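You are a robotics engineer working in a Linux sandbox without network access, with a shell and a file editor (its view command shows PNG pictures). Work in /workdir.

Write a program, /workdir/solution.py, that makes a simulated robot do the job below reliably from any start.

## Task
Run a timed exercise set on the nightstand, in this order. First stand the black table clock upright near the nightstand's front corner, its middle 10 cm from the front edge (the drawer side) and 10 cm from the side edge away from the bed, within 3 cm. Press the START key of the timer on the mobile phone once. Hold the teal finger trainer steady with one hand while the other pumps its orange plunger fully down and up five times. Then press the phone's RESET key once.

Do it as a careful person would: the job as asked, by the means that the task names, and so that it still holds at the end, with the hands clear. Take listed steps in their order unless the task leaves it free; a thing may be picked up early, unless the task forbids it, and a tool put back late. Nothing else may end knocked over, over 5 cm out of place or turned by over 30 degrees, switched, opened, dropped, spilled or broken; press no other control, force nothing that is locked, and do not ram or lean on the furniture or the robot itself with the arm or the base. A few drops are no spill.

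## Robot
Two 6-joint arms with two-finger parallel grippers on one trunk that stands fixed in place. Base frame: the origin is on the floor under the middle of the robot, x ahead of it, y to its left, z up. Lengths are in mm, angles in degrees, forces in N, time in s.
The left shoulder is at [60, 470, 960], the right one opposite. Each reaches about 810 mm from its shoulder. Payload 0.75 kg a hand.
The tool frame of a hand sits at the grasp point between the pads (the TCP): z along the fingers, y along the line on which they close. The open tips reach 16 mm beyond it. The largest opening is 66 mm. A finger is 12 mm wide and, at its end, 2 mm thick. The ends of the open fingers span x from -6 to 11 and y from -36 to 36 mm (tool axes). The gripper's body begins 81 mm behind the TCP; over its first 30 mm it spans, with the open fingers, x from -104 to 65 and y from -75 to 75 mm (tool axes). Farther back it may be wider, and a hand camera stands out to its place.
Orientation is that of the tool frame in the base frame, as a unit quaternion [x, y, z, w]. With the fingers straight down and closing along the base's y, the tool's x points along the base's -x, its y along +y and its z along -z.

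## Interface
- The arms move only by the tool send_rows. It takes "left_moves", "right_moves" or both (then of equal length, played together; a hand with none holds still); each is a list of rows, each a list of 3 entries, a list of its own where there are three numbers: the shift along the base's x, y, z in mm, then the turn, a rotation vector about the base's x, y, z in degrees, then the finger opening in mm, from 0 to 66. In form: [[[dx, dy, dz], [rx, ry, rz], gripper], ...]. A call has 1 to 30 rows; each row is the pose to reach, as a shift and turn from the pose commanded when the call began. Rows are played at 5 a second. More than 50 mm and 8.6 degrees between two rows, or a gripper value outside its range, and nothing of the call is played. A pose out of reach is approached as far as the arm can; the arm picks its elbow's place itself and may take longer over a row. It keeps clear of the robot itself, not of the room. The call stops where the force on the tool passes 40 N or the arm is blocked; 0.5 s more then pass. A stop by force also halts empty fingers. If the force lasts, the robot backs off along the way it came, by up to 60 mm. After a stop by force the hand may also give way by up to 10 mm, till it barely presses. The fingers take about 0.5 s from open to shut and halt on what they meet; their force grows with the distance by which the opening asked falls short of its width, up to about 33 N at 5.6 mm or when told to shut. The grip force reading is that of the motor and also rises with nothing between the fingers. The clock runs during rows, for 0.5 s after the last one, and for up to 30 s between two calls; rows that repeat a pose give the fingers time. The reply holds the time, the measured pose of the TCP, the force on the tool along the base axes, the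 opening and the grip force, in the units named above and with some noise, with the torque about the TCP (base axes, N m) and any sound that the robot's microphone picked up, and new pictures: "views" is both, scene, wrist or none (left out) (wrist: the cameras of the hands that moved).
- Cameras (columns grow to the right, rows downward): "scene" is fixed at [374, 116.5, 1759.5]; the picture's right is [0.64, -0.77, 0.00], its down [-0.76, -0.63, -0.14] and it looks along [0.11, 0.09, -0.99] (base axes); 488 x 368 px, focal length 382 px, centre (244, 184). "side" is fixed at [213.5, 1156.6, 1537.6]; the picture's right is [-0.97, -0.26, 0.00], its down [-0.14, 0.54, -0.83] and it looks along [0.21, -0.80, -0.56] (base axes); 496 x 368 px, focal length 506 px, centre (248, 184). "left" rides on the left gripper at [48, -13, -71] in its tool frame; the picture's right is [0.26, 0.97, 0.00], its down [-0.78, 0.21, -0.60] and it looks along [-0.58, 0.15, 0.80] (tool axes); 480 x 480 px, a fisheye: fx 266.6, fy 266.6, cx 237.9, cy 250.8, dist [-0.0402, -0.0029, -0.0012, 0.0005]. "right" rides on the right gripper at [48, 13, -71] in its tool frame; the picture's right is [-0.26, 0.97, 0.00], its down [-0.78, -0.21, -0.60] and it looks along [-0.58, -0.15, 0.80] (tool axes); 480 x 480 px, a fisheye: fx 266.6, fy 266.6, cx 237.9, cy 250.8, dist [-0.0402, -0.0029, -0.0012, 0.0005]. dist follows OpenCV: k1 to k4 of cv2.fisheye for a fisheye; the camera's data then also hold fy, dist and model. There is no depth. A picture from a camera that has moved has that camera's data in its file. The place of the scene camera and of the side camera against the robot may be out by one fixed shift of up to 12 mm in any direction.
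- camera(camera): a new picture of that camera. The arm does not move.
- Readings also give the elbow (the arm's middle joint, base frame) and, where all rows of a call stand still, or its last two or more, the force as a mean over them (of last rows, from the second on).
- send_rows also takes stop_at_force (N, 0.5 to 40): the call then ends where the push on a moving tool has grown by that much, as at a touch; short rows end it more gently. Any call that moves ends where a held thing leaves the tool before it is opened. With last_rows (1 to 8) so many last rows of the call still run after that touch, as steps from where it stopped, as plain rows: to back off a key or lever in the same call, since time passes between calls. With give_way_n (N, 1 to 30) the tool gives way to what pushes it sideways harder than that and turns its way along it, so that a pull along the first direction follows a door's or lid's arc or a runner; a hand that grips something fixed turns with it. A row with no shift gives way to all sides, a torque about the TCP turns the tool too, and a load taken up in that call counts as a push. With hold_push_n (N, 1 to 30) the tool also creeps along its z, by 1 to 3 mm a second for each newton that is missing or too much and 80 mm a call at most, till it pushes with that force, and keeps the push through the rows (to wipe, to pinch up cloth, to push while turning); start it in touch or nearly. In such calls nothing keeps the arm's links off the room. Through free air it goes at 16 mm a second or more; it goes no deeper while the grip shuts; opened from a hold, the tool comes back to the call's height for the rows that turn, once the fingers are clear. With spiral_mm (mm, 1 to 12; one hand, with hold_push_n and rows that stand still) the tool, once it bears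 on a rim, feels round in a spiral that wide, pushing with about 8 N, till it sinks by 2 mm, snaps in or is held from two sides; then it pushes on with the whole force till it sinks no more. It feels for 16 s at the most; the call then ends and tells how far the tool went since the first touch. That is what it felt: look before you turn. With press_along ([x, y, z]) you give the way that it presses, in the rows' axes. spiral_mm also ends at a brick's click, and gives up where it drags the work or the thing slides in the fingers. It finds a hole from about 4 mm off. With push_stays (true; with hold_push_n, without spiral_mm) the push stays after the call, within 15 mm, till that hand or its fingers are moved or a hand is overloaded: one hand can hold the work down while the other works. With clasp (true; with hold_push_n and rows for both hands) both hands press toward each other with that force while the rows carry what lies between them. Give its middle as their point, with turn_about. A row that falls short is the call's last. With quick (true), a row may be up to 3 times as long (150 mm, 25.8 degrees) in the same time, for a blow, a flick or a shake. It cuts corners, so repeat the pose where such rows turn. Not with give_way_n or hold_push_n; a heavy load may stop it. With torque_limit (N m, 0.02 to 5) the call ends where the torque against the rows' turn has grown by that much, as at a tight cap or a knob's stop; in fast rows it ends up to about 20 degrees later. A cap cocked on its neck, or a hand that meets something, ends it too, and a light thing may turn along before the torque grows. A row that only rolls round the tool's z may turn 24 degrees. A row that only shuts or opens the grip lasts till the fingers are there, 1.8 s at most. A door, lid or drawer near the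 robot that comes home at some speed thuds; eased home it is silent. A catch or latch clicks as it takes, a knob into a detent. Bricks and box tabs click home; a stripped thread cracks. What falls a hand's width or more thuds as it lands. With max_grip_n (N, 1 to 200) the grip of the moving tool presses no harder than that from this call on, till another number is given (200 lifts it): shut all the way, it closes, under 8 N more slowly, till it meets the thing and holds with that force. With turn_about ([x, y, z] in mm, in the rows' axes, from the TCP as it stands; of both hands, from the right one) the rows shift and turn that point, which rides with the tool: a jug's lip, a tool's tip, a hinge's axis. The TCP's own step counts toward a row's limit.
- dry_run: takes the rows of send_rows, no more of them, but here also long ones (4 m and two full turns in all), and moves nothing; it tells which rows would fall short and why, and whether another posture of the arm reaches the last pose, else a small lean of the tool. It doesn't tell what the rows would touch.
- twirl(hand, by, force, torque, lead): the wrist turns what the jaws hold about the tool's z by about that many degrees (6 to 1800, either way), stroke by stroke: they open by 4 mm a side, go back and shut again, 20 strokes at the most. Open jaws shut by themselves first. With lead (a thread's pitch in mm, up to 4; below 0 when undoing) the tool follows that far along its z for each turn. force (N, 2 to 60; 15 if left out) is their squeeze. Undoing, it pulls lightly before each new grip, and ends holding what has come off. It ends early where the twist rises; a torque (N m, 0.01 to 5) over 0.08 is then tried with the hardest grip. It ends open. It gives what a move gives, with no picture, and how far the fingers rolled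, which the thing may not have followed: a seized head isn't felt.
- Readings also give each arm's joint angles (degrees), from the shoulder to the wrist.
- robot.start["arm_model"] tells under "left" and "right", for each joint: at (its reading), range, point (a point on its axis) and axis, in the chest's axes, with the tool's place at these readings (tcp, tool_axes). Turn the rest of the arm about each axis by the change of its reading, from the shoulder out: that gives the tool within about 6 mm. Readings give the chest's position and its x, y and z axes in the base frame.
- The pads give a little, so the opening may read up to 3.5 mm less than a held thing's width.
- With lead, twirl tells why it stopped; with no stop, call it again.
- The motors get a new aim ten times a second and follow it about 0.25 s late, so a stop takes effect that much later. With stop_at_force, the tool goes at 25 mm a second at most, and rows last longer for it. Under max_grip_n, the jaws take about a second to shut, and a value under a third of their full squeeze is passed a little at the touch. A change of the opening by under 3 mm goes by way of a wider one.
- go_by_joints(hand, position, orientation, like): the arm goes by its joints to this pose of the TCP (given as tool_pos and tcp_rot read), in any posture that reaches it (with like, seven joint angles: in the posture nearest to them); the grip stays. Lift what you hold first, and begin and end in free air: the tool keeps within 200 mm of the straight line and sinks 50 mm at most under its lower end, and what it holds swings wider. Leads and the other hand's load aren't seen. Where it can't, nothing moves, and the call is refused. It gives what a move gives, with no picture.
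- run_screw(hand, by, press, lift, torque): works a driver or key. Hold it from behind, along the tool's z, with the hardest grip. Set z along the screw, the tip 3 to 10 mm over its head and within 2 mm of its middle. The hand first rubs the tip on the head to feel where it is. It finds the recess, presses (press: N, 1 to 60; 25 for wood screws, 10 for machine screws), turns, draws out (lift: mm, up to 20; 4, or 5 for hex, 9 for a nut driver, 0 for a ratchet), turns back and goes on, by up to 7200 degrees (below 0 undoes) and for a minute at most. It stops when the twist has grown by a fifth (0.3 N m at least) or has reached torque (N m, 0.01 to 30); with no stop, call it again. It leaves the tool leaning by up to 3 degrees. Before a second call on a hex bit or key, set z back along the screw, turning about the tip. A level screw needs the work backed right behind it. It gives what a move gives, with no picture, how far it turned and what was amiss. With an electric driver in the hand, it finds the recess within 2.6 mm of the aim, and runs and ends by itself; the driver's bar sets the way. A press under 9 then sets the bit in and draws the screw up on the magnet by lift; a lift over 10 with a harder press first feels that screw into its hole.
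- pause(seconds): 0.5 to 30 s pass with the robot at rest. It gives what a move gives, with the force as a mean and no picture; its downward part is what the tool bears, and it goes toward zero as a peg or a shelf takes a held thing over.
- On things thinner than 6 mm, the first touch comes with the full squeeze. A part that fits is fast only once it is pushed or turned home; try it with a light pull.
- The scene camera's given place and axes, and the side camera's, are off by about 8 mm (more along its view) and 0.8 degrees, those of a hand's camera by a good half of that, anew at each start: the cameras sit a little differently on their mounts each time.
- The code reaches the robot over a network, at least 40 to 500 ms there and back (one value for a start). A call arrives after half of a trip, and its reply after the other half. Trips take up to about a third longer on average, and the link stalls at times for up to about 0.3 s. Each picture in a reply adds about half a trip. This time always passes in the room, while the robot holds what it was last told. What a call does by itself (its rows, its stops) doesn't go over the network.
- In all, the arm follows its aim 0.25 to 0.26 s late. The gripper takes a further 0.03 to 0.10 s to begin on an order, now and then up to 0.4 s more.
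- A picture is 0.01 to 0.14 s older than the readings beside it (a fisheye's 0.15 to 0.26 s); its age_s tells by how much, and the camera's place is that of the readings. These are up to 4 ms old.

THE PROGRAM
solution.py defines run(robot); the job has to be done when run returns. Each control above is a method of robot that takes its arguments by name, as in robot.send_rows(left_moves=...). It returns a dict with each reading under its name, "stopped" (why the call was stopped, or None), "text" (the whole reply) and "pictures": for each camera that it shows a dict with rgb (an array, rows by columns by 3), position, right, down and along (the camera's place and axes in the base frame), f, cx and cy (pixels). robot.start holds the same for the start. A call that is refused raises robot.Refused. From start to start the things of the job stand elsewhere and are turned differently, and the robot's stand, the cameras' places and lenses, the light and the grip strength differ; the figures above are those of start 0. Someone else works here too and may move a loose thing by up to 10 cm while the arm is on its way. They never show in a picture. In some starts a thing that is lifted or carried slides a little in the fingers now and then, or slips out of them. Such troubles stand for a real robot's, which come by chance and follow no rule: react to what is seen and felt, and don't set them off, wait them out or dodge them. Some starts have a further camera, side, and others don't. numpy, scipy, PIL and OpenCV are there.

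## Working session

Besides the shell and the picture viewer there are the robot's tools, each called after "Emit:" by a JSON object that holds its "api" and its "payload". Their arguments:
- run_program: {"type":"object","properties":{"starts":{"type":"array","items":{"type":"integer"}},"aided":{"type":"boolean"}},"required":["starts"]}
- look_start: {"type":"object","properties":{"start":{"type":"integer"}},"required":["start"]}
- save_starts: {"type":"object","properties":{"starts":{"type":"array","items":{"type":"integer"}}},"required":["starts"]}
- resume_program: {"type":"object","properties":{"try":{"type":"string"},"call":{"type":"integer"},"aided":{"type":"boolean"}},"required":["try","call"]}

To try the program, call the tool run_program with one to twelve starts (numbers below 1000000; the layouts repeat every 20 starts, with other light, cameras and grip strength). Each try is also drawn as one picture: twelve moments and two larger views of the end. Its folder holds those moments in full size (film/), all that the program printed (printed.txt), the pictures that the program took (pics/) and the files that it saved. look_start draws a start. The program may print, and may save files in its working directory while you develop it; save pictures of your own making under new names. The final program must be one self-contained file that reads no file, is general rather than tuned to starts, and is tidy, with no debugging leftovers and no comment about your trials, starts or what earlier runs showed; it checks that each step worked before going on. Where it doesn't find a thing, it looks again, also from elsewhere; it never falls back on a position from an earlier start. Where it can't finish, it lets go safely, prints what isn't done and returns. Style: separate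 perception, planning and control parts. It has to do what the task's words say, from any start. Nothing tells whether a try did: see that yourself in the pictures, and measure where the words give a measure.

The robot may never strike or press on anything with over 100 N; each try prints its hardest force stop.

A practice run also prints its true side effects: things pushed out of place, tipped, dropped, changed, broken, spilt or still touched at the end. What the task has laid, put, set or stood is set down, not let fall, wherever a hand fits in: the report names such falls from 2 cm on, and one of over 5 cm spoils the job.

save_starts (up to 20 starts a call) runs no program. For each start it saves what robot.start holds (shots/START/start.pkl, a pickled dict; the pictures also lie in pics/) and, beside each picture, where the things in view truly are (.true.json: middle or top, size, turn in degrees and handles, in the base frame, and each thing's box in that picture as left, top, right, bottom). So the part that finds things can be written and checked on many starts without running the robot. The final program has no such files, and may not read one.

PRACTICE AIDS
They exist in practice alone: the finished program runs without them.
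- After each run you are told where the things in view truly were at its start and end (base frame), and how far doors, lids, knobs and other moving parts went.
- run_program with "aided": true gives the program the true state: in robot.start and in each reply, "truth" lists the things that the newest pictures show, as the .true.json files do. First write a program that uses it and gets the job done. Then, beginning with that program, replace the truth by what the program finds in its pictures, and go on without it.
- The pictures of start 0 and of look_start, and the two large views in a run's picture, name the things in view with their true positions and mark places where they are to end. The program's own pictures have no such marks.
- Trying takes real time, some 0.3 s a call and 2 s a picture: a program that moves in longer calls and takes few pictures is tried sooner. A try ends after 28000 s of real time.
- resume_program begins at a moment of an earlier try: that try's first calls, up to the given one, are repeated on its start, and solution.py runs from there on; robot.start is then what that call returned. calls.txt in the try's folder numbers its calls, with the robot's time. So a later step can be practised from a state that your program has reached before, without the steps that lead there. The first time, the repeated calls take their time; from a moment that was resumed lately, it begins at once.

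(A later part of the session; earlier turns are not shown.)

```bash
cd /workdir; cat src/p0_head.py src/p1_vision.py src/p2_scene.py
```

```text
"""Runs a timed exercise set on a nightstand with a two-armed robot.

Lengths are in mm, angles in degrees, forces in N.
"""
import contextlib
import functools
import itertools

import cv2
import numpy as np
from scipy.spatial import ConvexHull
from scipy.spatial.distance import cdist
from scipy.spatial.transform import Rotation

HANDS = ('left', 'right')
UP = np.array([0., 0., 1.])
TOP_HEIGHT = 735.
FISHEYE_RADIUS = 275
WORK_AREA = (520., 80.)
SEEN = 0.4


class Failure(Exception):
    """A step of the job cannot be done."""


def unit(vectors):
    return vectors / (np.linalg.norm(vectors, axis=-1, keepdims=True) + 1e-12)


def rotation(vector):
    return cv2.Rodrigues(np.radians(np.asarray(vector, float)))[0]


def turn_between(old, new):
    return Rotation.from_matrix(new @ old.T).as_rotvec(degrees=True)


def yawed(angle):
    return rotation((0, 0, angle))


def wrapped(angle, period=360):
    return (angle + period / 2) % period - period / 2


class Pose:
    """A place and the three axes (as columns) of a frame."""

    def __init__(self, position, axes):
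        self.position, self.axes = np.array(position, float), axes

    def world(self, points):
        return np.asarray(points, float) @ self.axes.T + self.position

    def local(self, points):
        return (np.asarray(points, float) - self.position) @ self.axes

    def moved(self, shift, turn=(0, 0, 0)):
        return Pose(self.position + shift, rotation(turn) @ self.axes)

    def to(self, other):
        """The shift and the turn that lead from this pose to the other."""
        return other.position - self.position, turn_between(self.axes, other.axes)

    def line_to(self, other, count):
        """That many evenly spaced poses on the way to the other, which is the last of them."""
        shift, turn = self.to(other)
        return [self.moved(shift * k / count, turn * k / count) for k in range(1, count + 1)]


# =============================================================================
# Perception: pictures, and outline models fitted to them
# =============================================================================

# Ways in which the inside of an outline differs from its surroundings, as weights on R, G, B.
CONTRASTS = {
    'bright': [(.33, .33, .33)],
    'dark': [(-.33, -.33, -.33)],
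    'screen': [(-.25, .2, .7)],
    'teal': [(-1.4, 1.2, .4)],
    'orange': [(1., -.35, -.35), (.15, .1, .05)],
    'lacquer': [(-.45, -.45, -.45), (.25, .25, .25)],
    'tabletop': [(-.33, -.33, -.33), (-.6, -1., 2.2)],
}
DIRECTIONS = 16


class Part:
    """A piece of a thing: a convex 'solid', a flat 'patch' or an open 'line'.

    Corners of patches and lines run counter-clockwise as seen. A 'slab' is a patch of which only
    those edges count that the camera sees from the inner side."""

    def __init__(self, kind, corners, contrast=None):
        self.kind, self.corners, self.contrast = kind, np.array(corners, float), contrast
        if kind == 'solid':
            self.faces = np.unique(ConvexHull(self.corners).equations.round(3), axis=0)
        else:
            self.normal = unit(np.cross(self.corners, np.roll(self.corners, -1, 0)).sum(0))

    def rim(self, eye):
        """The outline seen from eye as a counter-clockwise path; None if it is turned away."""
        rays = self.corners - eye
        along = unit(rays.mean(0))
        if self.kind == 'line':
            return self.corners
        if self.kind != 'solid':
            return np.vstack([self.corners, self.corners[:1]]) if along @ self.normal < -0.2 else None
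        if (rays @ along).min() < 1:
            return None
        across = unit(np.cross(along, np.eye(3)[np.argmin(abs(along))]))
        seen = rays @ np.stack([across, np.cross(across, along)], 1) / (rays @ along)[:, None]
        order = cv2.convexHull(np.float32(1000 * seen), returnPoints=False).ravel()
        return self.corners[[*order, order[0]]]

    def distance(self, points):
        """How far the points lie outside this solid, at the least."""
        return (points @ self.faces[:, :3].T + self.faces[:, 3]).max(-1)

    def hides(self, points, eye):
        """Which of the points lie behind or in this solid, seen from eye."""
        height = points @ self.faces[:, :3].T + self.faces[:, 3] + 0.7
        rate = (eye - points) @ self.faces[:, :3].T
        crossing = -height / np.where(abs(rate) < 1e-9, 1e-9, rate)
        enter = np.where(rate < 0, crossing, 0).max(1).clip(0)
        return enter < np.where(rate >= 0, crossing, 1).min(1)


class Thing:
    """A model standing on the tabletop; pose is its x, y and turn."""

    def __init__(self, name, parts, pose=(0, 0, 0), symmetry=360):
        self.name, self.parts, self.symmetry = name, parts, symmetry
        self.pose = np.array(pose, float)

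    def at(self, pose):
        return Thing(self.name, self.parts, pose, self.symmetry)

    def world(self, points):
        return np.asarray(points, float) @ yawed(self.pose[2]).T + (*self.pose[:2], TOP_HEIGHT)

    def local(self, points):
        return (np.asarray(points, float) - (*self.pose[:2], TOP_HEIGHT)) @ yawed(self.pose[2])


class View:
    """A picture and its camera.

    error (shift, then turn about pivot) corrects the camera's pose; it is believed to lie within
    doubt of expected."""

    def __init__(self, picture, position, axes, pivot, expected, doubt):
        self.image = cv2.GaussianBlur(np.float32(picture['rgb']), (0, 0), 0.6)
        self.level = cv2.GaussianBlur(self.image.mean(2), (0, 0), 4) + 20
        self.focal, self.centre = picture['f'], np.array([picture['cx'], picture['cy']])
        self.distortion = picture['dist'] if picture.get('model') == 'fisheye' else None
        self.position, self.axes, self.pivot = position, axes, pivot
        self.expected, self.doubt = np.array(expected, float), np.array(doubt, float)
        self.error = self.expected.copy()
        self.usable = np.zeros(self.level.shape, np.uint8)
        self.usable[3:-3, 3:-3] = 1
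        if self.distortion is not None:
            rows, columns = np.indices(self.level.shape)
            self.usable[np.hypot(columns - self.centre[0], rows - self.centre[1]) > FISHEYE_RADIUS] = 0

    def pose(self, error=None):
        error = self.error if error is None else error
        turn = rotation(error[3:])
        return self.pivot + error[:3] + turn @ (self.position - self.pivot), turn @ self.axes

    def project(self, points, error=None):
        position, axes = self.pose(error)
        ray = (points - position) @ axes
        if self.distortion is None:
            return ray[..., :2] / np.maximum(ray[..., 2:], 1) * self.focal + self.centre
        radius = np.hypot(ray[..., 0], ray[..., 1]) + 1e-9
        angle = np.arctan2(radius, ray[..., 2])
        bend = np.polyval([*self.distortion[::-1], 1], np.minimum(angle, 1.5) ** 2)
        return ray[..., :2] * (self.focal * angle * bend / radius)[..., None] + self.centre

    def index(self, pixels):
        rows, columns = self.level.shape
        return (pixels[..., 1] + .5).clip(0, rows - 1).astype(int), (pixels[..., 0] + .5).clip(0, columns - 1).astype(int)

    def colours(self, pixels):
        return cv2.remap(self.image, np.float32(pixels), None, cv2.INTER_LINEAR, borderMode=cv2.BORDER_REPLICATE)

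    def blank(self, points, margin):
        """Leave out the part of the picture that the hull of these points covers."""
        position, axes = self.pose()
        points = points[(points - position) @ axes[:, 2] > -10]
        if len(points):
            hull = cv2.convexHull(self.project(points).clip(-2000, 2000).astype(np.int32))
            cv2.fillConvexPoly(self.usable, hull, 0)
            cv2.polylines(self.usable, [hull], True, 0, 2 * margin)

    def edge_map(self, contrast, spread):
        """Per direction, how clear an edge of this contrast lies within spread pixels (0 to 255)."""
        maps = np.zeros((DIRECTIONS, *self.level.shape), np.uint8)
        for weights in CONTRASTS[contrast]:
            feature = cv2.GaussianBlur(self.image @ np.float32(weights), (0, 0), 0.7)
            dx, dy = (-cv2.Sobel(feature, cv2.CV_32F, *order) / 3 / self.level for order in ((1, 0), (0, 1)))
            size = np.hypot(dx, dy) + 1e-6
            clear = 255 * clarity(size) * self.usable
            for k, angle in enumerate(np.arange(DIRECTIONS) * 2 * np.pi / DIRECTIONS):
                cosine = np.maximum((dx * float(np.cos(angle)) + dy * float(np.sin(angle))) / size, 0)
                maps[k] = np.maximum(maps[k], clear * np.square(np.square(np.square(cosine))))
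        disc = cv2.getStructuringElement(cv2.MORPH_ELLIPSE, (2 * spread + 1,) * 2)
        maps = np.array([cv2.GaussianBlur(cv2.dilate(layer, disc), (0, 0), spread / 2) for layer in maps])
        maps[:, self.usable == 0] = 77
        return maps


def clarity(step):
    """Maps a colour step, relative to the local brightness, to 0..1."""
    return step ** 2 / (step ** 2 + 0.17 ** 2)


def outline(view, thing, others=(), spacing=4):
    """Unhidden points on the thing's outlines, their tangents (its own frame) and contrasts."""
    eye = view.pose()[0]
    own_eye = thing.local(eye)
    points, tangents, contrasts = [np.zeros((0, 3))], [np.zeros((0, 3))], []
    for part in thing.parts:
        rim = part.rim(own_eye) if part.contrast else None
        if rim is None:
            continue
        sides = np.diff(rim, axis=0)
        ends = np.cumsum(np.linalg.norm(sides, axis=1))
        step = max(spacing * np.linalg.norm(rim.mean(0) - own_eye) / view.focal, ends[-1] / 200)
        run = np.arange(step / 2, ends[-1], step)
        side = np.searchsorted(ends, run)
        tangent = unit(sides[side])
        point = rim[side] + sides[side] - tangent * (ends[side] - run)[:, None]
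        shown = np.ones(len(run), bool)
        if part.kind == 'slab':
            shown = ((own_eye - point) * np.cross(tangent, part.normal)).sum(1) < 30
        for solid in thing.parts:
            if solid is not part and solid.kind == 'solid':
                shown &= ~solid.hides(point, own_eye)
        for other in others:
            for solid in other.parts:
                if other.name != thing.name and solid.kind == 'solid':
                    shown &= ~solid.hides(other.local(thing.world(point)), other.local(eye))
        points.append(point[shown])
        tangents.append(tangent[shown])
        contrasts += [part.contrast] * int(shown.sum())
    return np.concatenate(points), np.concatenate(tangents), np.array(contrasts, str)


def in_picture(view, points, tangents):
    """Pixels of outline points, and the outward normals there."""
    pixels = view.project(points)
    along = unit(view.project(points + 0.1 * tangents) - pixels)
    return pixels, np.stack([-along[..., 1], along[..., 0]], -1)


def nearest_edges(view, pixels, normals, contrasts, reach):
    """For each pixel, the offset along its normal of the best edge within reach, and its clarity."""
    offsets = np.arange(-reach - 1.5, reach + 1.6, 0.5)
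    lines = pixels[:, None] + normals[:, None] * offsets[:, None]
    along = normals[:, None, ::-1] * (1, -1)
    profile = sum(view.colours(lines + k * along) for k in (-1.5, 0, 1.5)) / 3
    step = (profile[:, :-4] - profile[:, 4:]) * 1.3 / view.level[view.index(pixels)][:, None, None]
    response = np.zeros(step.shape[:2])
    for contrast in set(contrasts):
        chosen = contrasts == contrast
        response[chosen] = (step[chosen] @ np.transpose(CONTRASTS[contrast])).max(2)
    before, peak, after = response[:, :-2], response[:, 1:-1], response[:, 2:]
    offsets = offsets[3:-3]
    clear = clarity(peak) * (peak > np.maximum(before, 0)) * (peak >= after) * view.usable[view.index(lines[:, 3:-3])]
    best = (clear * np.sqrt(abs(peak)) ** 0.5 * np.exp(-(offsets / reach) ** 2)).argmax(1)
    pick = np.arange(len(best)), best
    bend = np.maximum(2 * peak[pick] - before[pick] - after[pick], 1e-6)
    return offsets[best] + (0.25 * (after[pick] - before[pick]) / bend).clip(-.25, .25), clear[pick]


def matched_outline(view, thing, others, reach):
    """The usable outline points (own frame), their pixels and normals, edge offsets and clarities."""
    points, tangents, contrasts = outline(view, thing, others)
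    pixels, normals = in_picture(view, thing.world(points), tangents @ yawed(thing.pose[2]).T)
    shown = view.usable[view.index(pixels)] > 0
    if shown.sum() < 4:
        return None
    edges = nearest_edges(view, pixels[shown], normals[shown], contrasts[shown], reach)
    return points[shown], pixels[shown], normals[shown], *edges


def fit(views, things, free, reaches=(8, 6, 4, 3, 2.5, 2.5), others=()):
    """Adjusts the views' errors and the poses of the free things till the outlines lie on edges."""
    size = 6 * len(views) + 3 * len(free)
    for reach in reaches:
        rows, offsets, clarities = [np.zeros((0, size))], [[]], [[]]
        for v, view in enumerate(views):
            for thing in things:
                match = matched_outline(view, thing, [*things, *others], reach)
                if match is None:
                    continue
                points, pixels, normals, offset, clear = match
                moved = {6 * v + k: view.project(thing.world(points), view.error + 0.01 * np.eye(6)[k]) for k in range(6)}
                for k in range(3 if thing in free else 0):
                    nudged = thing.at(thing.pose + 0.01 * np.eye(3)[k])
                    moved[6 * len(views) + 3 * free.index(thing) + k] = view.project(nudged.world(points))
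                rows.append(np.zeros((len(points), size)))
                for column, shifted in moved.items():
                    rows[-1][:, column] = ((shifted - pixels) * normals).sum(1) / 0.01
                offsets.append(offset)
                clarities.append(clear)
        rows, offsets, clarities = map(np.concatenate, (rows, offsets, clarities))
        stiffness = np.concatenate([view.doubt for view in views] + [[30., 30., 20.]] * len(free)) ** -2.
        pull = np.concatenate([view.expected - view.error for view in views] + [np.zeros(3 * len(free))])
        change, scale = np.zeros(size), reach / 3
        for _ in range(5):
            weights = clarities / (1 + ((offsets - rows @ change) / scale) ** 2) / (2 + 2 * scale ** 2)
            change = np.linalg.solve(rows.T * weights @ rows + np.diag(stiffness), rows.T * weights @ offsets + stiffness * pull)
        for v, view in enumerate(views):
            view.error = view.error + change[6 * v:6 * v + 6]
        for thing, step in zip(free, change[6 * len(views):].reshape(-1, 3)):
            thing.pose = thing.pose + step


def agreement(views, thing, others=()):
    """The share of the thing's outline that lies on a clear edge; little outline in view counts less."""
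    found, count = 0., 12
    for view in views:
        slack = max(1.8, 1.3 * view.focal / max(80, np.linalg.norm(view.pose()[0] - thing.world((0, 0, 30)))))
        match = matched_outline(view, thing, others, round(slack + 1))
< truncated lines 329-343 >
....eye(3)]):
        view.error = view.expected + np.r_[0, 0, 0, turn]
        fit([view], things, [], (24, 16, 10, 6, 4))
        results.append((np.average([agreement([view], thing, things) for thing in things], weights=weights), view.error))
        if results[-1][0] > 0.5:
            break
    view.error = max(results, key=lambda result: result[0])[1]


def candidates(views, thing, middle, radius, turns, step, count):
    """The most promising distinct poses of the thing within radius of middle."""
    tiles = int(np.ceil(radius / 70))
    centres = (np.arange(tiles) * 2 + 1 - tiles) * radius / tiles
    within = np.arange(-radius / tiles + step / 2, radius / tiles, step)
    grid = np.stack(np.meshgrid(within, within, [0.]), -1).reshape(-1, 3)
    poses, scores, edge_map = [], [], functools.lru_cache(None)(View.edge_map)
    for x, y, turn in itertools.product(centres, centres, turns):
        guess = thing.at((middle[0] + x, middle[1] + y, turn))
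        total, used = np.zeros(len(grid)), 4
        for view in views:
            distance = np.linalg.norm(view.pose()[0] - guess.world((0, 0, 0)))
            spread = 2 ** int(np.clip(np.round(np.log2(0.6 * step * view.focal / distance)), 1, 3))
            points, tangents, contrasts = outline(view, guess, spacing=9)
            points, tangents = guess.world(points), tangents @ yawed(turn).T
            normals = in_picture(view, points, tangents)[1]
            direction = np.round(np.arctan2(normals[:, 1], normals[:, 0]) * DIRECTIONS / 2 / np.pi).astype(int)
            for contrast in set(contrasts):
                chosen = contrasts == contrast
                rows, columns = view.index(view.project(points[chosen] + grid[:, None]))
                total += edge_map(view, contrast, spread)[direction[chosen] % DIRECTIONS, rows, columns].sum(1)
            used += len(points)
        poses.append(guess.pose + grid)
        scores.append(total / used)
    poses, scores, best = np.concatenate(poses), np.concatenate(scores), []
    for _ in range(count):
        best.append(poses[scores.argmax()])
        close = np.linalg.norm(poses[:, :2] - best[-1][:2], axis=1) < 2 * step
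        scores[close & (abs(wrapped(poses[:, 2] - best[-1][2], thing.symmetry)) < 25)] = -1
    return best


def best_fit(views, thing, poses, others=(), reaches=(10, 7, 5, 3, 2.5, 2.5)):
    """Fits from each pose and keeps the best: returns the placed thing and its agreement."""
    initial, results = [view.error for view in views], []
    for pose in poses:
        guess = thing.at(pose)
        fit(views, [guess, *others], [guess], reaches)
        results.append((agreement(views, guess, others), guess, [view.error for view in views]))
        for view, error in zip(views, initial):
            view.error = error
    score, guess, errors = max(results, key=lambda result: result[0])
    for view, error in zip(views, errors):
        view.error = error
    return guess, score


# =============================================================================
# Perception: the things on the nightstand, and where they and the hands are
# =============================================================================

def oblong(length, width, radius=0., middle=(0, 0)):
    angles = np.radians(np.linspace(0, 90, 4 if radius else 1))
    corner = np.stack([length / 2 + radius * (np.cos(angles) - 1), width / 2 + radius * (np.sin(angles) - 1)], 1)
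    return np.vstack([corner, corner[::-1] * (-1, 1), -corner, corner[::-1] * (1, -1)]) + middle


def circle(radius, stop=345):
    angles = np.radians(np.arange(0, stop + 1, 15))
    return radius * np.stack([np.cos(angles), np.sin(angles)], 1)


def level(shape, *heights):
    return [(x, y, z) for z in heights for x, y in shape]


def upright(shape, *depths):
    return [(x, y, z) for y in depths for x, z in shape]


def block(xs, ys, zs):
    return list(itertools.product(xs, ys, zs))


def filled(corners, steps=5):
    """The corners and points on all the lines between them."""
    corners, share = np.asarray(corners, float), np.linspace(0, 1, steps)[:, None, None, None]
    return np.unique((corners[:, None] * share + corners * (1 - share)).reshape(-1, 3).round(1), axis=0)


# The nightstand's x runs along its front edge toward the bed, its y toward the drawer side.
TOP_SIZE = np.array([621., 541.])
NIGHTSTAND = Thing('nightstand', [Part('slab', level(oblong(*TOP_SIZE), 0), 'tabletop')], symmetry=180)

SCREEN_MIDDLE = np.array([-5., 0., 9.5])
KEYS = {'START': np.array([52.7, -14.1, 10.5]), 'RESET': np.array([52.7, 14.1, 10.5])}
BAR_END = np.array([31., -14.2, 9.5])  # on the timer's bar, dark only while the time is full
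PHONE = Thing('phone', [Part('patch', level(oblong(94.9, 54.9), 0) + SCREEN_MIDDLE, 'screen'),
                        *(Part('patch', level(oblong(11.3, 22.3), -0.5) + key, 'bright') for key in KEYS.values()),
                        Part('solid', level(oblong(134, 67), 0, 9))])

TRAINER_TOP, PLUNGER_TOP, PLUNGER_TRAVEL = 34., 64., 15.
TRAINER = Thing('trainer', [Part('solid', level(oblong(73.6, 93.3, 7), 7.5, 28.5) + level(oblong(62.5, 82.2, 1.5), 34), 'teal'),
                            Part('solid', level(circle(21.9), 57, 61.6), 'orange')], symmetry=180)

CLOCK_HEIGHT = 133.
CLOCK_ARCH = [*circle(41.5, 180) + (0, 90.8), (-41.5, 18.2), (41.5, 18.2)]
CLOCK = Thing('clock', [Part('solid', level(oblong(90.8, 57, 3), 1, 18.2), 'bright'),
                        Part('solid', upright(CLOCK_ARCH, -22.9, 22.9), 'lacquer')], symmetry=180)

# One finger in the tool frame, with y counted outward from its pad.
FINGER_EDGES = [(18.2, 16.2, -22), (10.5, 0, 16), (0.1, 0, 16), (-13.4, 3.6, -23)]
FINGER_SHAPES = [[(10.5, 0, 16), (0, 0, 16), (-26, 0, -60), (-26, 30, -60), (22, 23, -38), (22, 0, -38)],
                 block((10, 33), (0, 30), (-47, -60)) + block((-26, 25), (0, 32), (-78,))]
# The rest of a hand: rail, hand camera, camera bracket and motor.
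BODY_SHAPES = [block((-28, 38), (-75, 75), (-81, -111)), block((35, 66), (-30, 30), (-56, -105)),
               block((-104, -28), (-25, 25), (-81, -140)), block((-35, 35), (-32, 32), (-111, -215))]


def finger(points, gap, side):
    return (np.asarray(points, float) + (0, gap / 2, 0)) * (1, side, 1)


def finger_shapes(gap):
    return [finger(shape, gap, side) for shape in FINGER_SHAPES for side in (-1, 1)]


def camera_pose(picture):
    axes = Rotation.from_matrix(np.stack([picture['right'], picture['down'], picture['along']], 1))
    return np.array(picture['position'], float), axes.as_matrix()


def read_pose(reply, hand):
    return Pose(np.array(reply[hand + '_tool_pos'], float), Rotation.from_quat(reply[hand + '_tcp_rot']).as_matrix())


def finger_view(reply, hand, edges):
    """The hand camera's view in the tool frame, and the fingers' edges as a thing in it."""
    picture, tool, gap = reply['pictures'][hand], read_pose(reply, hand), reply[hand + '_finger_gap']
    position, axes = camera_pose(picture)
    position = tool.local(position) + TOP_HEIGHT * UP
    view = View(picture, position, tool.axes.T @ axes, position, np.zeros(6), [4, 4, 4, .3, .3, .3])
    return view, Thing('fingers', [Part('line', finger(edges, gap, side)[::side], 'dark') for side in (-1, 1)])


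def camera_mount(opened, shut, hand):
    """How far the hand's camera sits off its mount, and how well that explains the open and the shut fingers."""
    view, fingers = finger_view(opened, hand, FINGER_EDGES)
    shut_view, shut_fingers = finger_view(shut, hand, FINGER_EDGES[:2])
    results = []
    for shift in block(range(-12, 13, 6), range(-12, 13, 6), range(-18, 19, 6)):
        view.error = np.r_[shift, 0., 0., 0.]
        fit([view], [fingers], [], (12, 8, 5, 3, 2.5, 2.5))
        shut_view.error = view.error
        results.append((view.error, np.sqrt(agreement([view], fingers) * agreement([shut_view], shut_fingers))))
    mount, score = max(results, key=lambda result: result[1])
    shut_view.error, shut_view.expected, shut_view.doubt = mount, mount, shut_view.doubt / 4
    fit([shut_view], [shut_fingers], [], (3, 2.5))
    return shut_view.error, score


def search(views, model, middle, radius, turns, others=(), step=12):
    """The best placing of the model within radius of middle, and its agreement with the views."""
    return best_fit(views, model, candidates(views, model, middle, radius, turns, step, 4), others)


def align_on_phone(views):
    """Finds the phone's lit screen in each view, and shifts the views till they agree on its place."""
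    phones, scores = zip(*(search([view], PHONE, WORK_AREA, 280, range(0, 180, 12)) for view in views))
    places, trust = np.array([phone.pose[:2] for phone in phones]), np.where(np.array(scores) > SEEN, scores, 0)
    backed = (np.linalg.norm(places[:, None] - places, axis=2) < 90) * trust
    chosen = np.argmax(backed.sum(1) + [0.1 / view.doubt[3] for view in views] * (trust > 0))
    best = phones[chosen]
    for view, phone, backing in zip(views, phones, backed[chosen]):
        turn = yawed(wrapped(best.pose[2] - phone.pose[2], 180))
        pivot = best.world(SCREEN_MIDDLE) + turn @ (view.pivot + view.error[:3] - phone.world(SCREEN_MIDDLE))
        aligned = np.r_[pivot - view.pivot, turn_between(np.eye(3), turn @ rotation(view.error[3:]))]
        view.error = aligned if backing else view.expected.copy()
    return best_fit(views, PHONE, [best.pose, (*best.world(2 * SCREEN_MIDDLE)[:2], best.pose[2] + 180)])[0]


def find_all(views):
    things = [align_on_phone(views)]
    for model, radius, turns in ((TRAINER, 280, range(0, 180, 15)), (NIGHTSTAND, 210, range(13, 78, 4)),
                                 (CLOCK, 350, range(0, 180, 15))):
        things.append(search(views, model, things[0].pose, radius, turns, things)[0])
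        fit(views, things, things, (6, 4, 3))
    return things


def share_seen(views, thing, things):
    """The agreement in the two views that show the thing best."""
    return np.mean(sorted(agreement([view], thing, things) for view in views)[-2:])


def is_missing(view, thing, things):
    """Whether a loose thing should be in plain view and is not."""
    plain = thing.name != 'nightstand' and points_in_view(view, thing, things) > 60
    return plain and agreement([view], thing, things) < 0.2


def has_moved(view, thing, others):
    """Whether the thing fits the view badly, or clearly better somewhere else."""
    score = agreement([view], thing, others)
    if not 0.25 < score < 0.6:
        return score <= 0.25
    rival, rival_score = search([view], thing, thing.pose, 110, thing.pose[2] + np.array([-12, 0, 12]), others, step=7)
    return rival_score > score + 0.08 and np.linalg.norm(rival.pose[:2] - thing.pose[:2]) > 5


def bar_is_full(view, phone):
    """Whether the timer's bar reaches its end; None if that spot is hidden or washed out."""
    patch = np.stack(np.meshgrid(np.arange(-3.5, 3.6, .5), np.arange(-3, 3.1, .5), [0]), -1)[:, :, 0]
    pixels = view.project(phone.world(BAR_END + patch))
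    if not view.usable[view.index(pixels)].all():
        return None
    red = view.colours(pixels)[..., 0]
    if np.percentile(red.min(0), 25) < 0.7 * red.max():
        return True
    return False if red.min() < 245 else None


class Scene:
    """Where the things are, and how far each hand truly lies from its readings."""

    def __init__(self):
        self.things = {}
        self.mounts = {hand: np.zeros(6) for hand in HANDS}
        self.errors = {hand: np.zeros(6) for hand in HANDS}

    def true_pose(self, reading, hand):
        return reading.moved(self.errors[hand][:3], self.errors[hand][3:])

    def reading_for(self, pose, hand):
        return pose.moved(-self.errors[hand][:3], -self.errors[hand][3:])

    def view(self, reply, camera, tracking=False):
        """The camera's picture with the hands left out. In tracking, a hand's error changes little."""
        picture = reply['pictures'][camera]
        position, axes = camera_pose(picture)
        if camera in HANDS:
            tool, mount = read_pose(reply, camera), self.mounts[camera]
            belief = (self.errors[camera], [5, 5, 5, 2, 2, 2]) if tracking else (np.zeros(6), [6, 6, 6, 3, 3, 3])
            view = View(picture, position + tool.axes @ mount[:3], rotation(tool.axes @ mount[3:]) @ axes, tool.position, *belief)
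        else:
            view = View(picture, position, axes, position, np.zeros(6), [9, 9, 11, .6, .6, .6])
        for hand in HANDS:
            shapes, tool = finger_shapes(reply[hand + '_finger_gap']), read_pose(reply, hand)
            if hand == camera:
                tool = tool.moved(view.error[:3], view.error[3:])
            else:
                shapes, tool = shapes + BODY_SHAPES, self.true_pose(tool, hand)
            for shape in shapes:
                view.blank(tool.world(filled(shape)), 4)
        return view

    def survey(self, replies):
        """Finds all things afresh in the cameras' replies. Returns the names of those not seen."""
        views = {camera: self.view(reply, camera) for camera, reply in replies.items()}
        things = find_all(list(views.values()))
        self.things = {thing.name: thing for thing in things if share_seen(views.values(), thing, things) > SEEN}
        for hand in HANDS:
            self.errors[hand] = views[hand].error
        return [thing.name for thing in things if thing.name not in self.things]

    def track(self, reply, hand, name):
        """Refines the hand's error and the named thing's place; False if things are not as known."""
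        view = self.view(reply, hand, tracking=True)
        things = {thing.name: thing.at(thing.pose) for thing in self.things.values()}
        wanted, others = things[name], [thing for thing in things.values() if thing.name != name]
        align(view, [wanted, *others])
        fit([view], [wanted, *others], [wanted], (10, 6, 4, 3, 2.5))
        error = view.error
        if any(is_missing(view, thing, things.values()) for thing in others) or has_moved(view, wanted, others):
            return False
        self.things, self.errors[hand] = things, error
        return True

    def clock_slide(self, reply, hand, taken):
        """How far the clock has slid down in the fingers, since the hand gripped it at the pose taken."""
        view, clock, scores = self.view(reply, hand), self.things['clock'], {}
        unmoved = np.concatenate(read_pose(reply, hand).to(taken))
        for guess in range(0, 100, 6):
            view.expected = view.error = unmoved + (0, 0, guess, 0, 0, 0)
            fit([view], [clock], [], (16, 10, 6, 4, 3))
            scores[view.error[2] - unmoved[2]] = agreement([view], clock)
        return max(scores, key=scores.get)

    def timer_is_full(self, reply, hand):
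        """Reads the timer's bar in a picture in which the phone has been tracked."""
        return bar_is_full(self.view(reply, hand, tracking=True), self.things['phone'])
```

```bash
cd /workdir; sed -n 255,278p src/p1_vision.py; cat src/p3_plan.py
```

```text
    """The share of the thing's outline that lies on a clear edge; little outline in view counts less."""
    found, count = 0., 12
    for view in views:
        slack = max(1.8, 1.3 * view.focal / max(80, np.linalg.norm(view.pose()[0] - thing.world((0, 0, 30)))))
        match = matched_outline(view, thing, others, round(slack + 1))
        if match is not None:
            found += (match[4] * np.exp(-(match[3] / slack) ** 2)).sum()
            count += len(match[4])
    return found / count


def points_in_view(view, thing, others):
    return view.usable[view.index(view.project(thing.world(outline(view, thing, others)[0])))].sum()


def align(view, things):
    """Fits the view to the things as they stand, from several turns unless the first is good."""
    weights = [min(points_in_view(view, thing, things), 80) + 1 for thing in things]
    results = []
    for turn in np.vstack([np.zeros(3), 4 * np.eye(3), -4 * np.eye(3)]):
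        view.error = view.expected + np.r_[0, 0, 0, turn]
        fit([view], things, [], (24, 16, 10, 6, 4))
        results.append((np.average([agreement([view], thing, things) for thing in things], weights=weights), view.error))
        if results[-1][0] > 0.5:


# =============================================================================
# Planning: poses of the hands that are in reach and clear of things
# =============================================================================

TIP = np.array([10., 0., 16.])  # the corner of the shut fingers that touches, in the tool frame
OPEN, SHUT = 66., 0.
APPROACH, STANDOFF = 150., 80.  # how far from the grasp the open hand takes its first and its last look
HOVER = 30.  # how far above a key or the plunger the fingertips take their last look
HOLD_HOVER = PLUNGER_TOP - TRAINER_TOP + 18  # the same for the trainer's body, clear of the plunger
TRAVEL_HEIGHT = TOP_HEIGHT + CLOCK_HEIGHT + 45
CARRY_LIFT = PLUNGER_TOP + 24
KEY_AIM = np.array([-2., 0., 1.])  # from a key's middle to where the tip lands, in the phone's frame
GOAL = np.array([-215., 170., 0.])  # the clock's place, 10 cm in from two edges, in the nightstand's frame

# Balls (x, y, z, radius) round a hand, with room for its errors.
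FINGER_BALLS = np.array([(6, 1, 10, 7), (3, 4, -5, 13), (1, 9, -25, 21), (5, 12, -52, 30)], float)
BODY_BALLS = np.array([*((x, y, -95, 26) for x in (-12, 22) for y in range(-60, 61, 30)), (50, 0, -76, 30),
                       (-45, 0, -118, 28), (-82, 0, -106, 36), (0, 0, -140, 42), (0, 0, -190, 46)], float)


def hand_axes(heading, tilt, roll=0):
    """Fingers that lean by tilt from straight down toward heading; unrolled, they close level."""
    return yawed(heading) @ rotation((0, 180 - tilt, 0)) @ yawed(roll)


class Arm:
    """The geometry of one arm."""

    def __init__(self, start, hand):
        model = start['arm_model'][hand]
        chest = Pose(start['chest position'], np.transpose(start['chest axes']))
        joints = chest.world([model['point'][1], model['point'][3], model['point'][5], model['tcp']])
        self.name, self.shoulder = hand, joints[0]
        self.upper_arm, self.forearm, self.hand_length = np.linalg.norm(np.diff(joints, axis=0), axis=1)

    def heading(self, point):
        return np.degrees(np.arctan2(point[1] - self.shoulder[1], point[0] - self.shoulder[0]))

    def wrist(self, pose):
        return pose.world((0, 0, -self.hand_length))

    def shoulder_axis(self, pose):
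        return unit(np.cross(self.wrist(pose) - self.shoulder, UP))

    def elbow(self, pose):
        span = self.wrist(pose) - self.shoulder
        length = np.linalg.norm(span)
        cosine = (self.upper_arm ** 2 + length ** 2 - self.forearm ** 2) / (2 * self.upper_arm * length)
        turn = rotation(self.shoulder_axis(pose) * np.degrees(np.arccos(min(cosine, 1))))
        return self.shoulder + turn @ unit(span) * self.upper_arm

    def spare_reach(self, pose):
        return self.upper_arm + self.forearm - np.linalg.norm(self.wrist(pose) - self.shoulder)

    def strain(self, pose):
        """A cost for a nearly straight elbow, or for a wrist that is nearly straight or near its stop."""
        bend = np.degrees(np.arccos(unit(self.wrist(pose) - self.elbow(pose)) @ pose.axes[:, 2]))
        spare = self.spare_reach(pose)
        return (0.25 * max(0, 65 - spare) + 0.6 * max(0, 40 - spare) + 5 * max(0, 15 - spare)
                + 0.5 * max(0, 20 - bend, 5 * (bend - 95)) + 4 * max(0, 12 - bend))

    def swung(self, pose, rise):
        """The pose raised by the shoulder joint alone, so that the other joints' friction plays no part."""
        axis, span = self.shoulder_axis(pose), pose.position - self.shoulder
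        radius = np.linalg.norm(np.cross(axis, span))
        turn = axis * np.degrees(np.arcsin((span[2] + rise) / radius) - np.arcsin(span[2] / radius))
        return pose.moved(rotation(turn) @ span - span, turn)

    def above(self, pose, height):
        """The pose raised till the fingertips are at that height: swung at first, then drawn back."""
        rise = max(0, height - pose.world(TIP)[2])
        pose = self.swung(pose, min(rise, HOLD_HOVER))
        return pose.moved(pose.axes[:, 2] * max(0, rise - HOLD_HOVER) / min(pose.axes[2, 2], -0.6))

    def balls(self, pose, gap=0):
        fingers = [np.c_[finger(FINGER_BALLS[:, :3], gap, side), FINGER_BALLS[:, 3]] for side in (-1, 1)]
        hand = np.vstack([*fingers, BODY_BALLS])
        forearm = np.linspace(self.wrist(pose), self.elbow(pose), 7)[1:]
        return np.vstack([np.c_[pose.world(hand[:, :3]), hand[:, 3]], np.c_[forearm, np.full(6, 45)]])


def clearance(balls, things, touched=None):
    """The least room between the balls and the things, but for the part that is to be touched."""
    return min((part.distance(thing.local(balls[:, :3])) - balls[:, 3]).min()
               for thing in things for part in thing.parts if part.kind == 'solid' and part is not touched)


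def room_between(balls, others):
    return (cdist(balls[:, :3], others[:, :3]) - balls[:, 3:] - others[:, 3]).min()


def crowding(room):
    return 1.5 * max(0, 15 - room) + 4 * max(0, 7 - room)


def touch_options(scene, arm, points, touched, depth=0., tilts=range(15, 56, 8)):
    """Ways to press shut fingers that deep into one of the points, as (cost, pose, balls), best first."""
    options = []
    for point, aside, tilt, roll in itertools.product(points, range(-60, 61, 20), tilts, (-50, -25, 0, 25, 50)):
        axes = hand_axes(arm.heading(point) + aside, tilt, roll)
        pose = Pose(point - axes @ TIP, axes)
        awkward = 0.04 * abs(aside) + 0.05 * abs(roll) + 0.008 * (tilt - 20) ** 2
        if awkward + arm.strain(scene.reading_for(pose, arm.name)) < 40:
            way = [arm.swung(pose, -depth), *(arm.above(pose, height) for height in np.linspace(point[2] + HOVER, TRAVEL_HEIGHT, 4))]
            strain = max(arm.strain(scene.reading_for(stage, arm.name)) for stage in way)
            balls = np.vstack([arm.balls(stage) for stage in way])
            body = arm.balls(way[0])[2 * len(FINGER_BALLS):]
            room = min(clearance(balls, scene.things.values(), touched), clearance(body, scene.things.values()))
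            options.append((awkward + strain + crowding(room), pose, balls))
    return sorted(options, key=lambda option: option[0])


def cheapest(options, what):
    """The plan of the best (cost, plan) option, if it is good enough."""
    cost, plan = min(options, key=lambda option: option[0], default=(np.inf, None))
    if cost > 80:
        raise Failure(f'no clear way in reach to {what}')
    return plan


def plan_key(scene, arm, key, other_arm):
    """The axes of the hand for pressing the key, clear of the balls round the other arm."""
    options = touch_options(scene, arm, [scene.things['phone'].world(KEYS[key])], PHONE.parts[-1], tilts=range(26, 45, 3))
    return cheapest([(cost + 2 * crowding(room_between(way, other_arm)), pose.axes) for cost, pose, way in options],
                    f'the {key} key')


def plan_exercise(scene, holder, pumper):
    """The spot on the trainer (its own frame) and the axes for holding it, and the axes for pumping."""
    trainer = scene.things['trainer']
    spots = trainer.world(block((-22, 0, 22), (-33, 33), (TRAINER_TOP,)))
    holds = touch_options(scene, holder, spots, TRAINER.parts[0])[:80]
    pumps = touch_options(scene, pumper, [trainer.world(PLUNGER_TOP * UP)], TRAINER.parts[1], PLUNGER_TRAVEL)[:80]
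    options = []
    for hold_cost, hold, _ in holds:
        holding = holder.balls(hold)
        for pump_cost, pump, way in pumps:
            room = room_between(holding, way)
            options.append((hold_cost + pump_cost + 2 * crowding(room), (trainer.local(hold.world(TIP)), hold.axes, pump.axes)))
    return cheapest(options, 'hold and pump the trainer')


def grasp_pose(clock, grip, backed=0.):
    """The hand's pose for the grip, which is a pose in the clock's frame, or that far before it."""
    return Pose(clock.world(grip.world((0, 0, -backed))), yawed(clock.pose[2]) @ grip.axes)


def plan_clock(scene, arm):
    """The grip across the clock's thickness, and the clock as it is to stand.

    A low grip is best: from it, a clock that slips is guided by the fingers till it stands."""
    def strain(*poses):
        return max(arm.strain(scene.reading_for(pose, arm.name)) for pose in poses)

    clock, nightstand = scene.things['clock'], scene.things['nightstand']
    trainer, goal = scene.things['trainer'].world((0, 0, 0)), nightstand.world(GOAL)
    others = [thing for thing in scene.things.values() if thing is not clock]
    foot = filled(level(oblong(91, 57), 5))
    end = 180 * (abs(wrapped(arm.heading(clock.pose) - clock.pose[2])) > 90)
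    options = []
    for tilt, height in itertools.product(range(26, 69, 3), (52, 60, 70, 85, 100)):
        grip = Pose(height * UP, hand_axes(end, tilt))
        way = [grasp_pose(clock, grip, backed) for backed in (0, STANDOFF / 2, STANDOFF, APPROACH)]
        balls = np.vstack([arm.balls(pose, OPEN) for pose in way])
        body = arm.balls(way[0])[2 * len(FINGER_BALLS):]
        room = min(clearance(balls, others), clearance(body, [clock]) + 8, (body[:, 2] - body[:, 3]).min() - TOP_HEIGHT + 3)
        grasp_cost = strain(*way) + crowding(room) + 0.1 * tilt + 0.5 * (height - 52)
        for offset, aside in itertools.product([(0, 0), *circle(8)[::3]], range(-30, 31, 10) if grasp_cost < 80 else ()):
            place = nightstand.world(GOAL + (*offset, 0))
            placed = clock.at((*place[:2], arm.heading(place) + aside - end))
            pose = grasp_pose(placed, grip)
            balls = [arm.balls(pose, OPEN), arm.balls(grasp_pose(placed, grip, STANDOFF / 2).moved(-12 * UP), OPEN)]
            room = clearance(np.vstack([*balls, np.c_[placed.world(foot), np.zeros(len(foot))]]), others)
            cost = strain(pose, arm.above(pose, TRAVEL_HEIGHT), *way[0].line_to(pose, 4)[1:-1]) + crowding(room)
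            cost += 0.8 * np.hypot(*offset) + 0.1 * abs(wrapped(placed.pose[2] - clock.pose[2]))
            cost += 1.2 * (np.linalg.norm(goal - trainer) - np.linalg.norm(place - trainer))
            options.append((grasp_cost + cost, (grip, placed)))
    return cheapest(options, 'move the clock')
```

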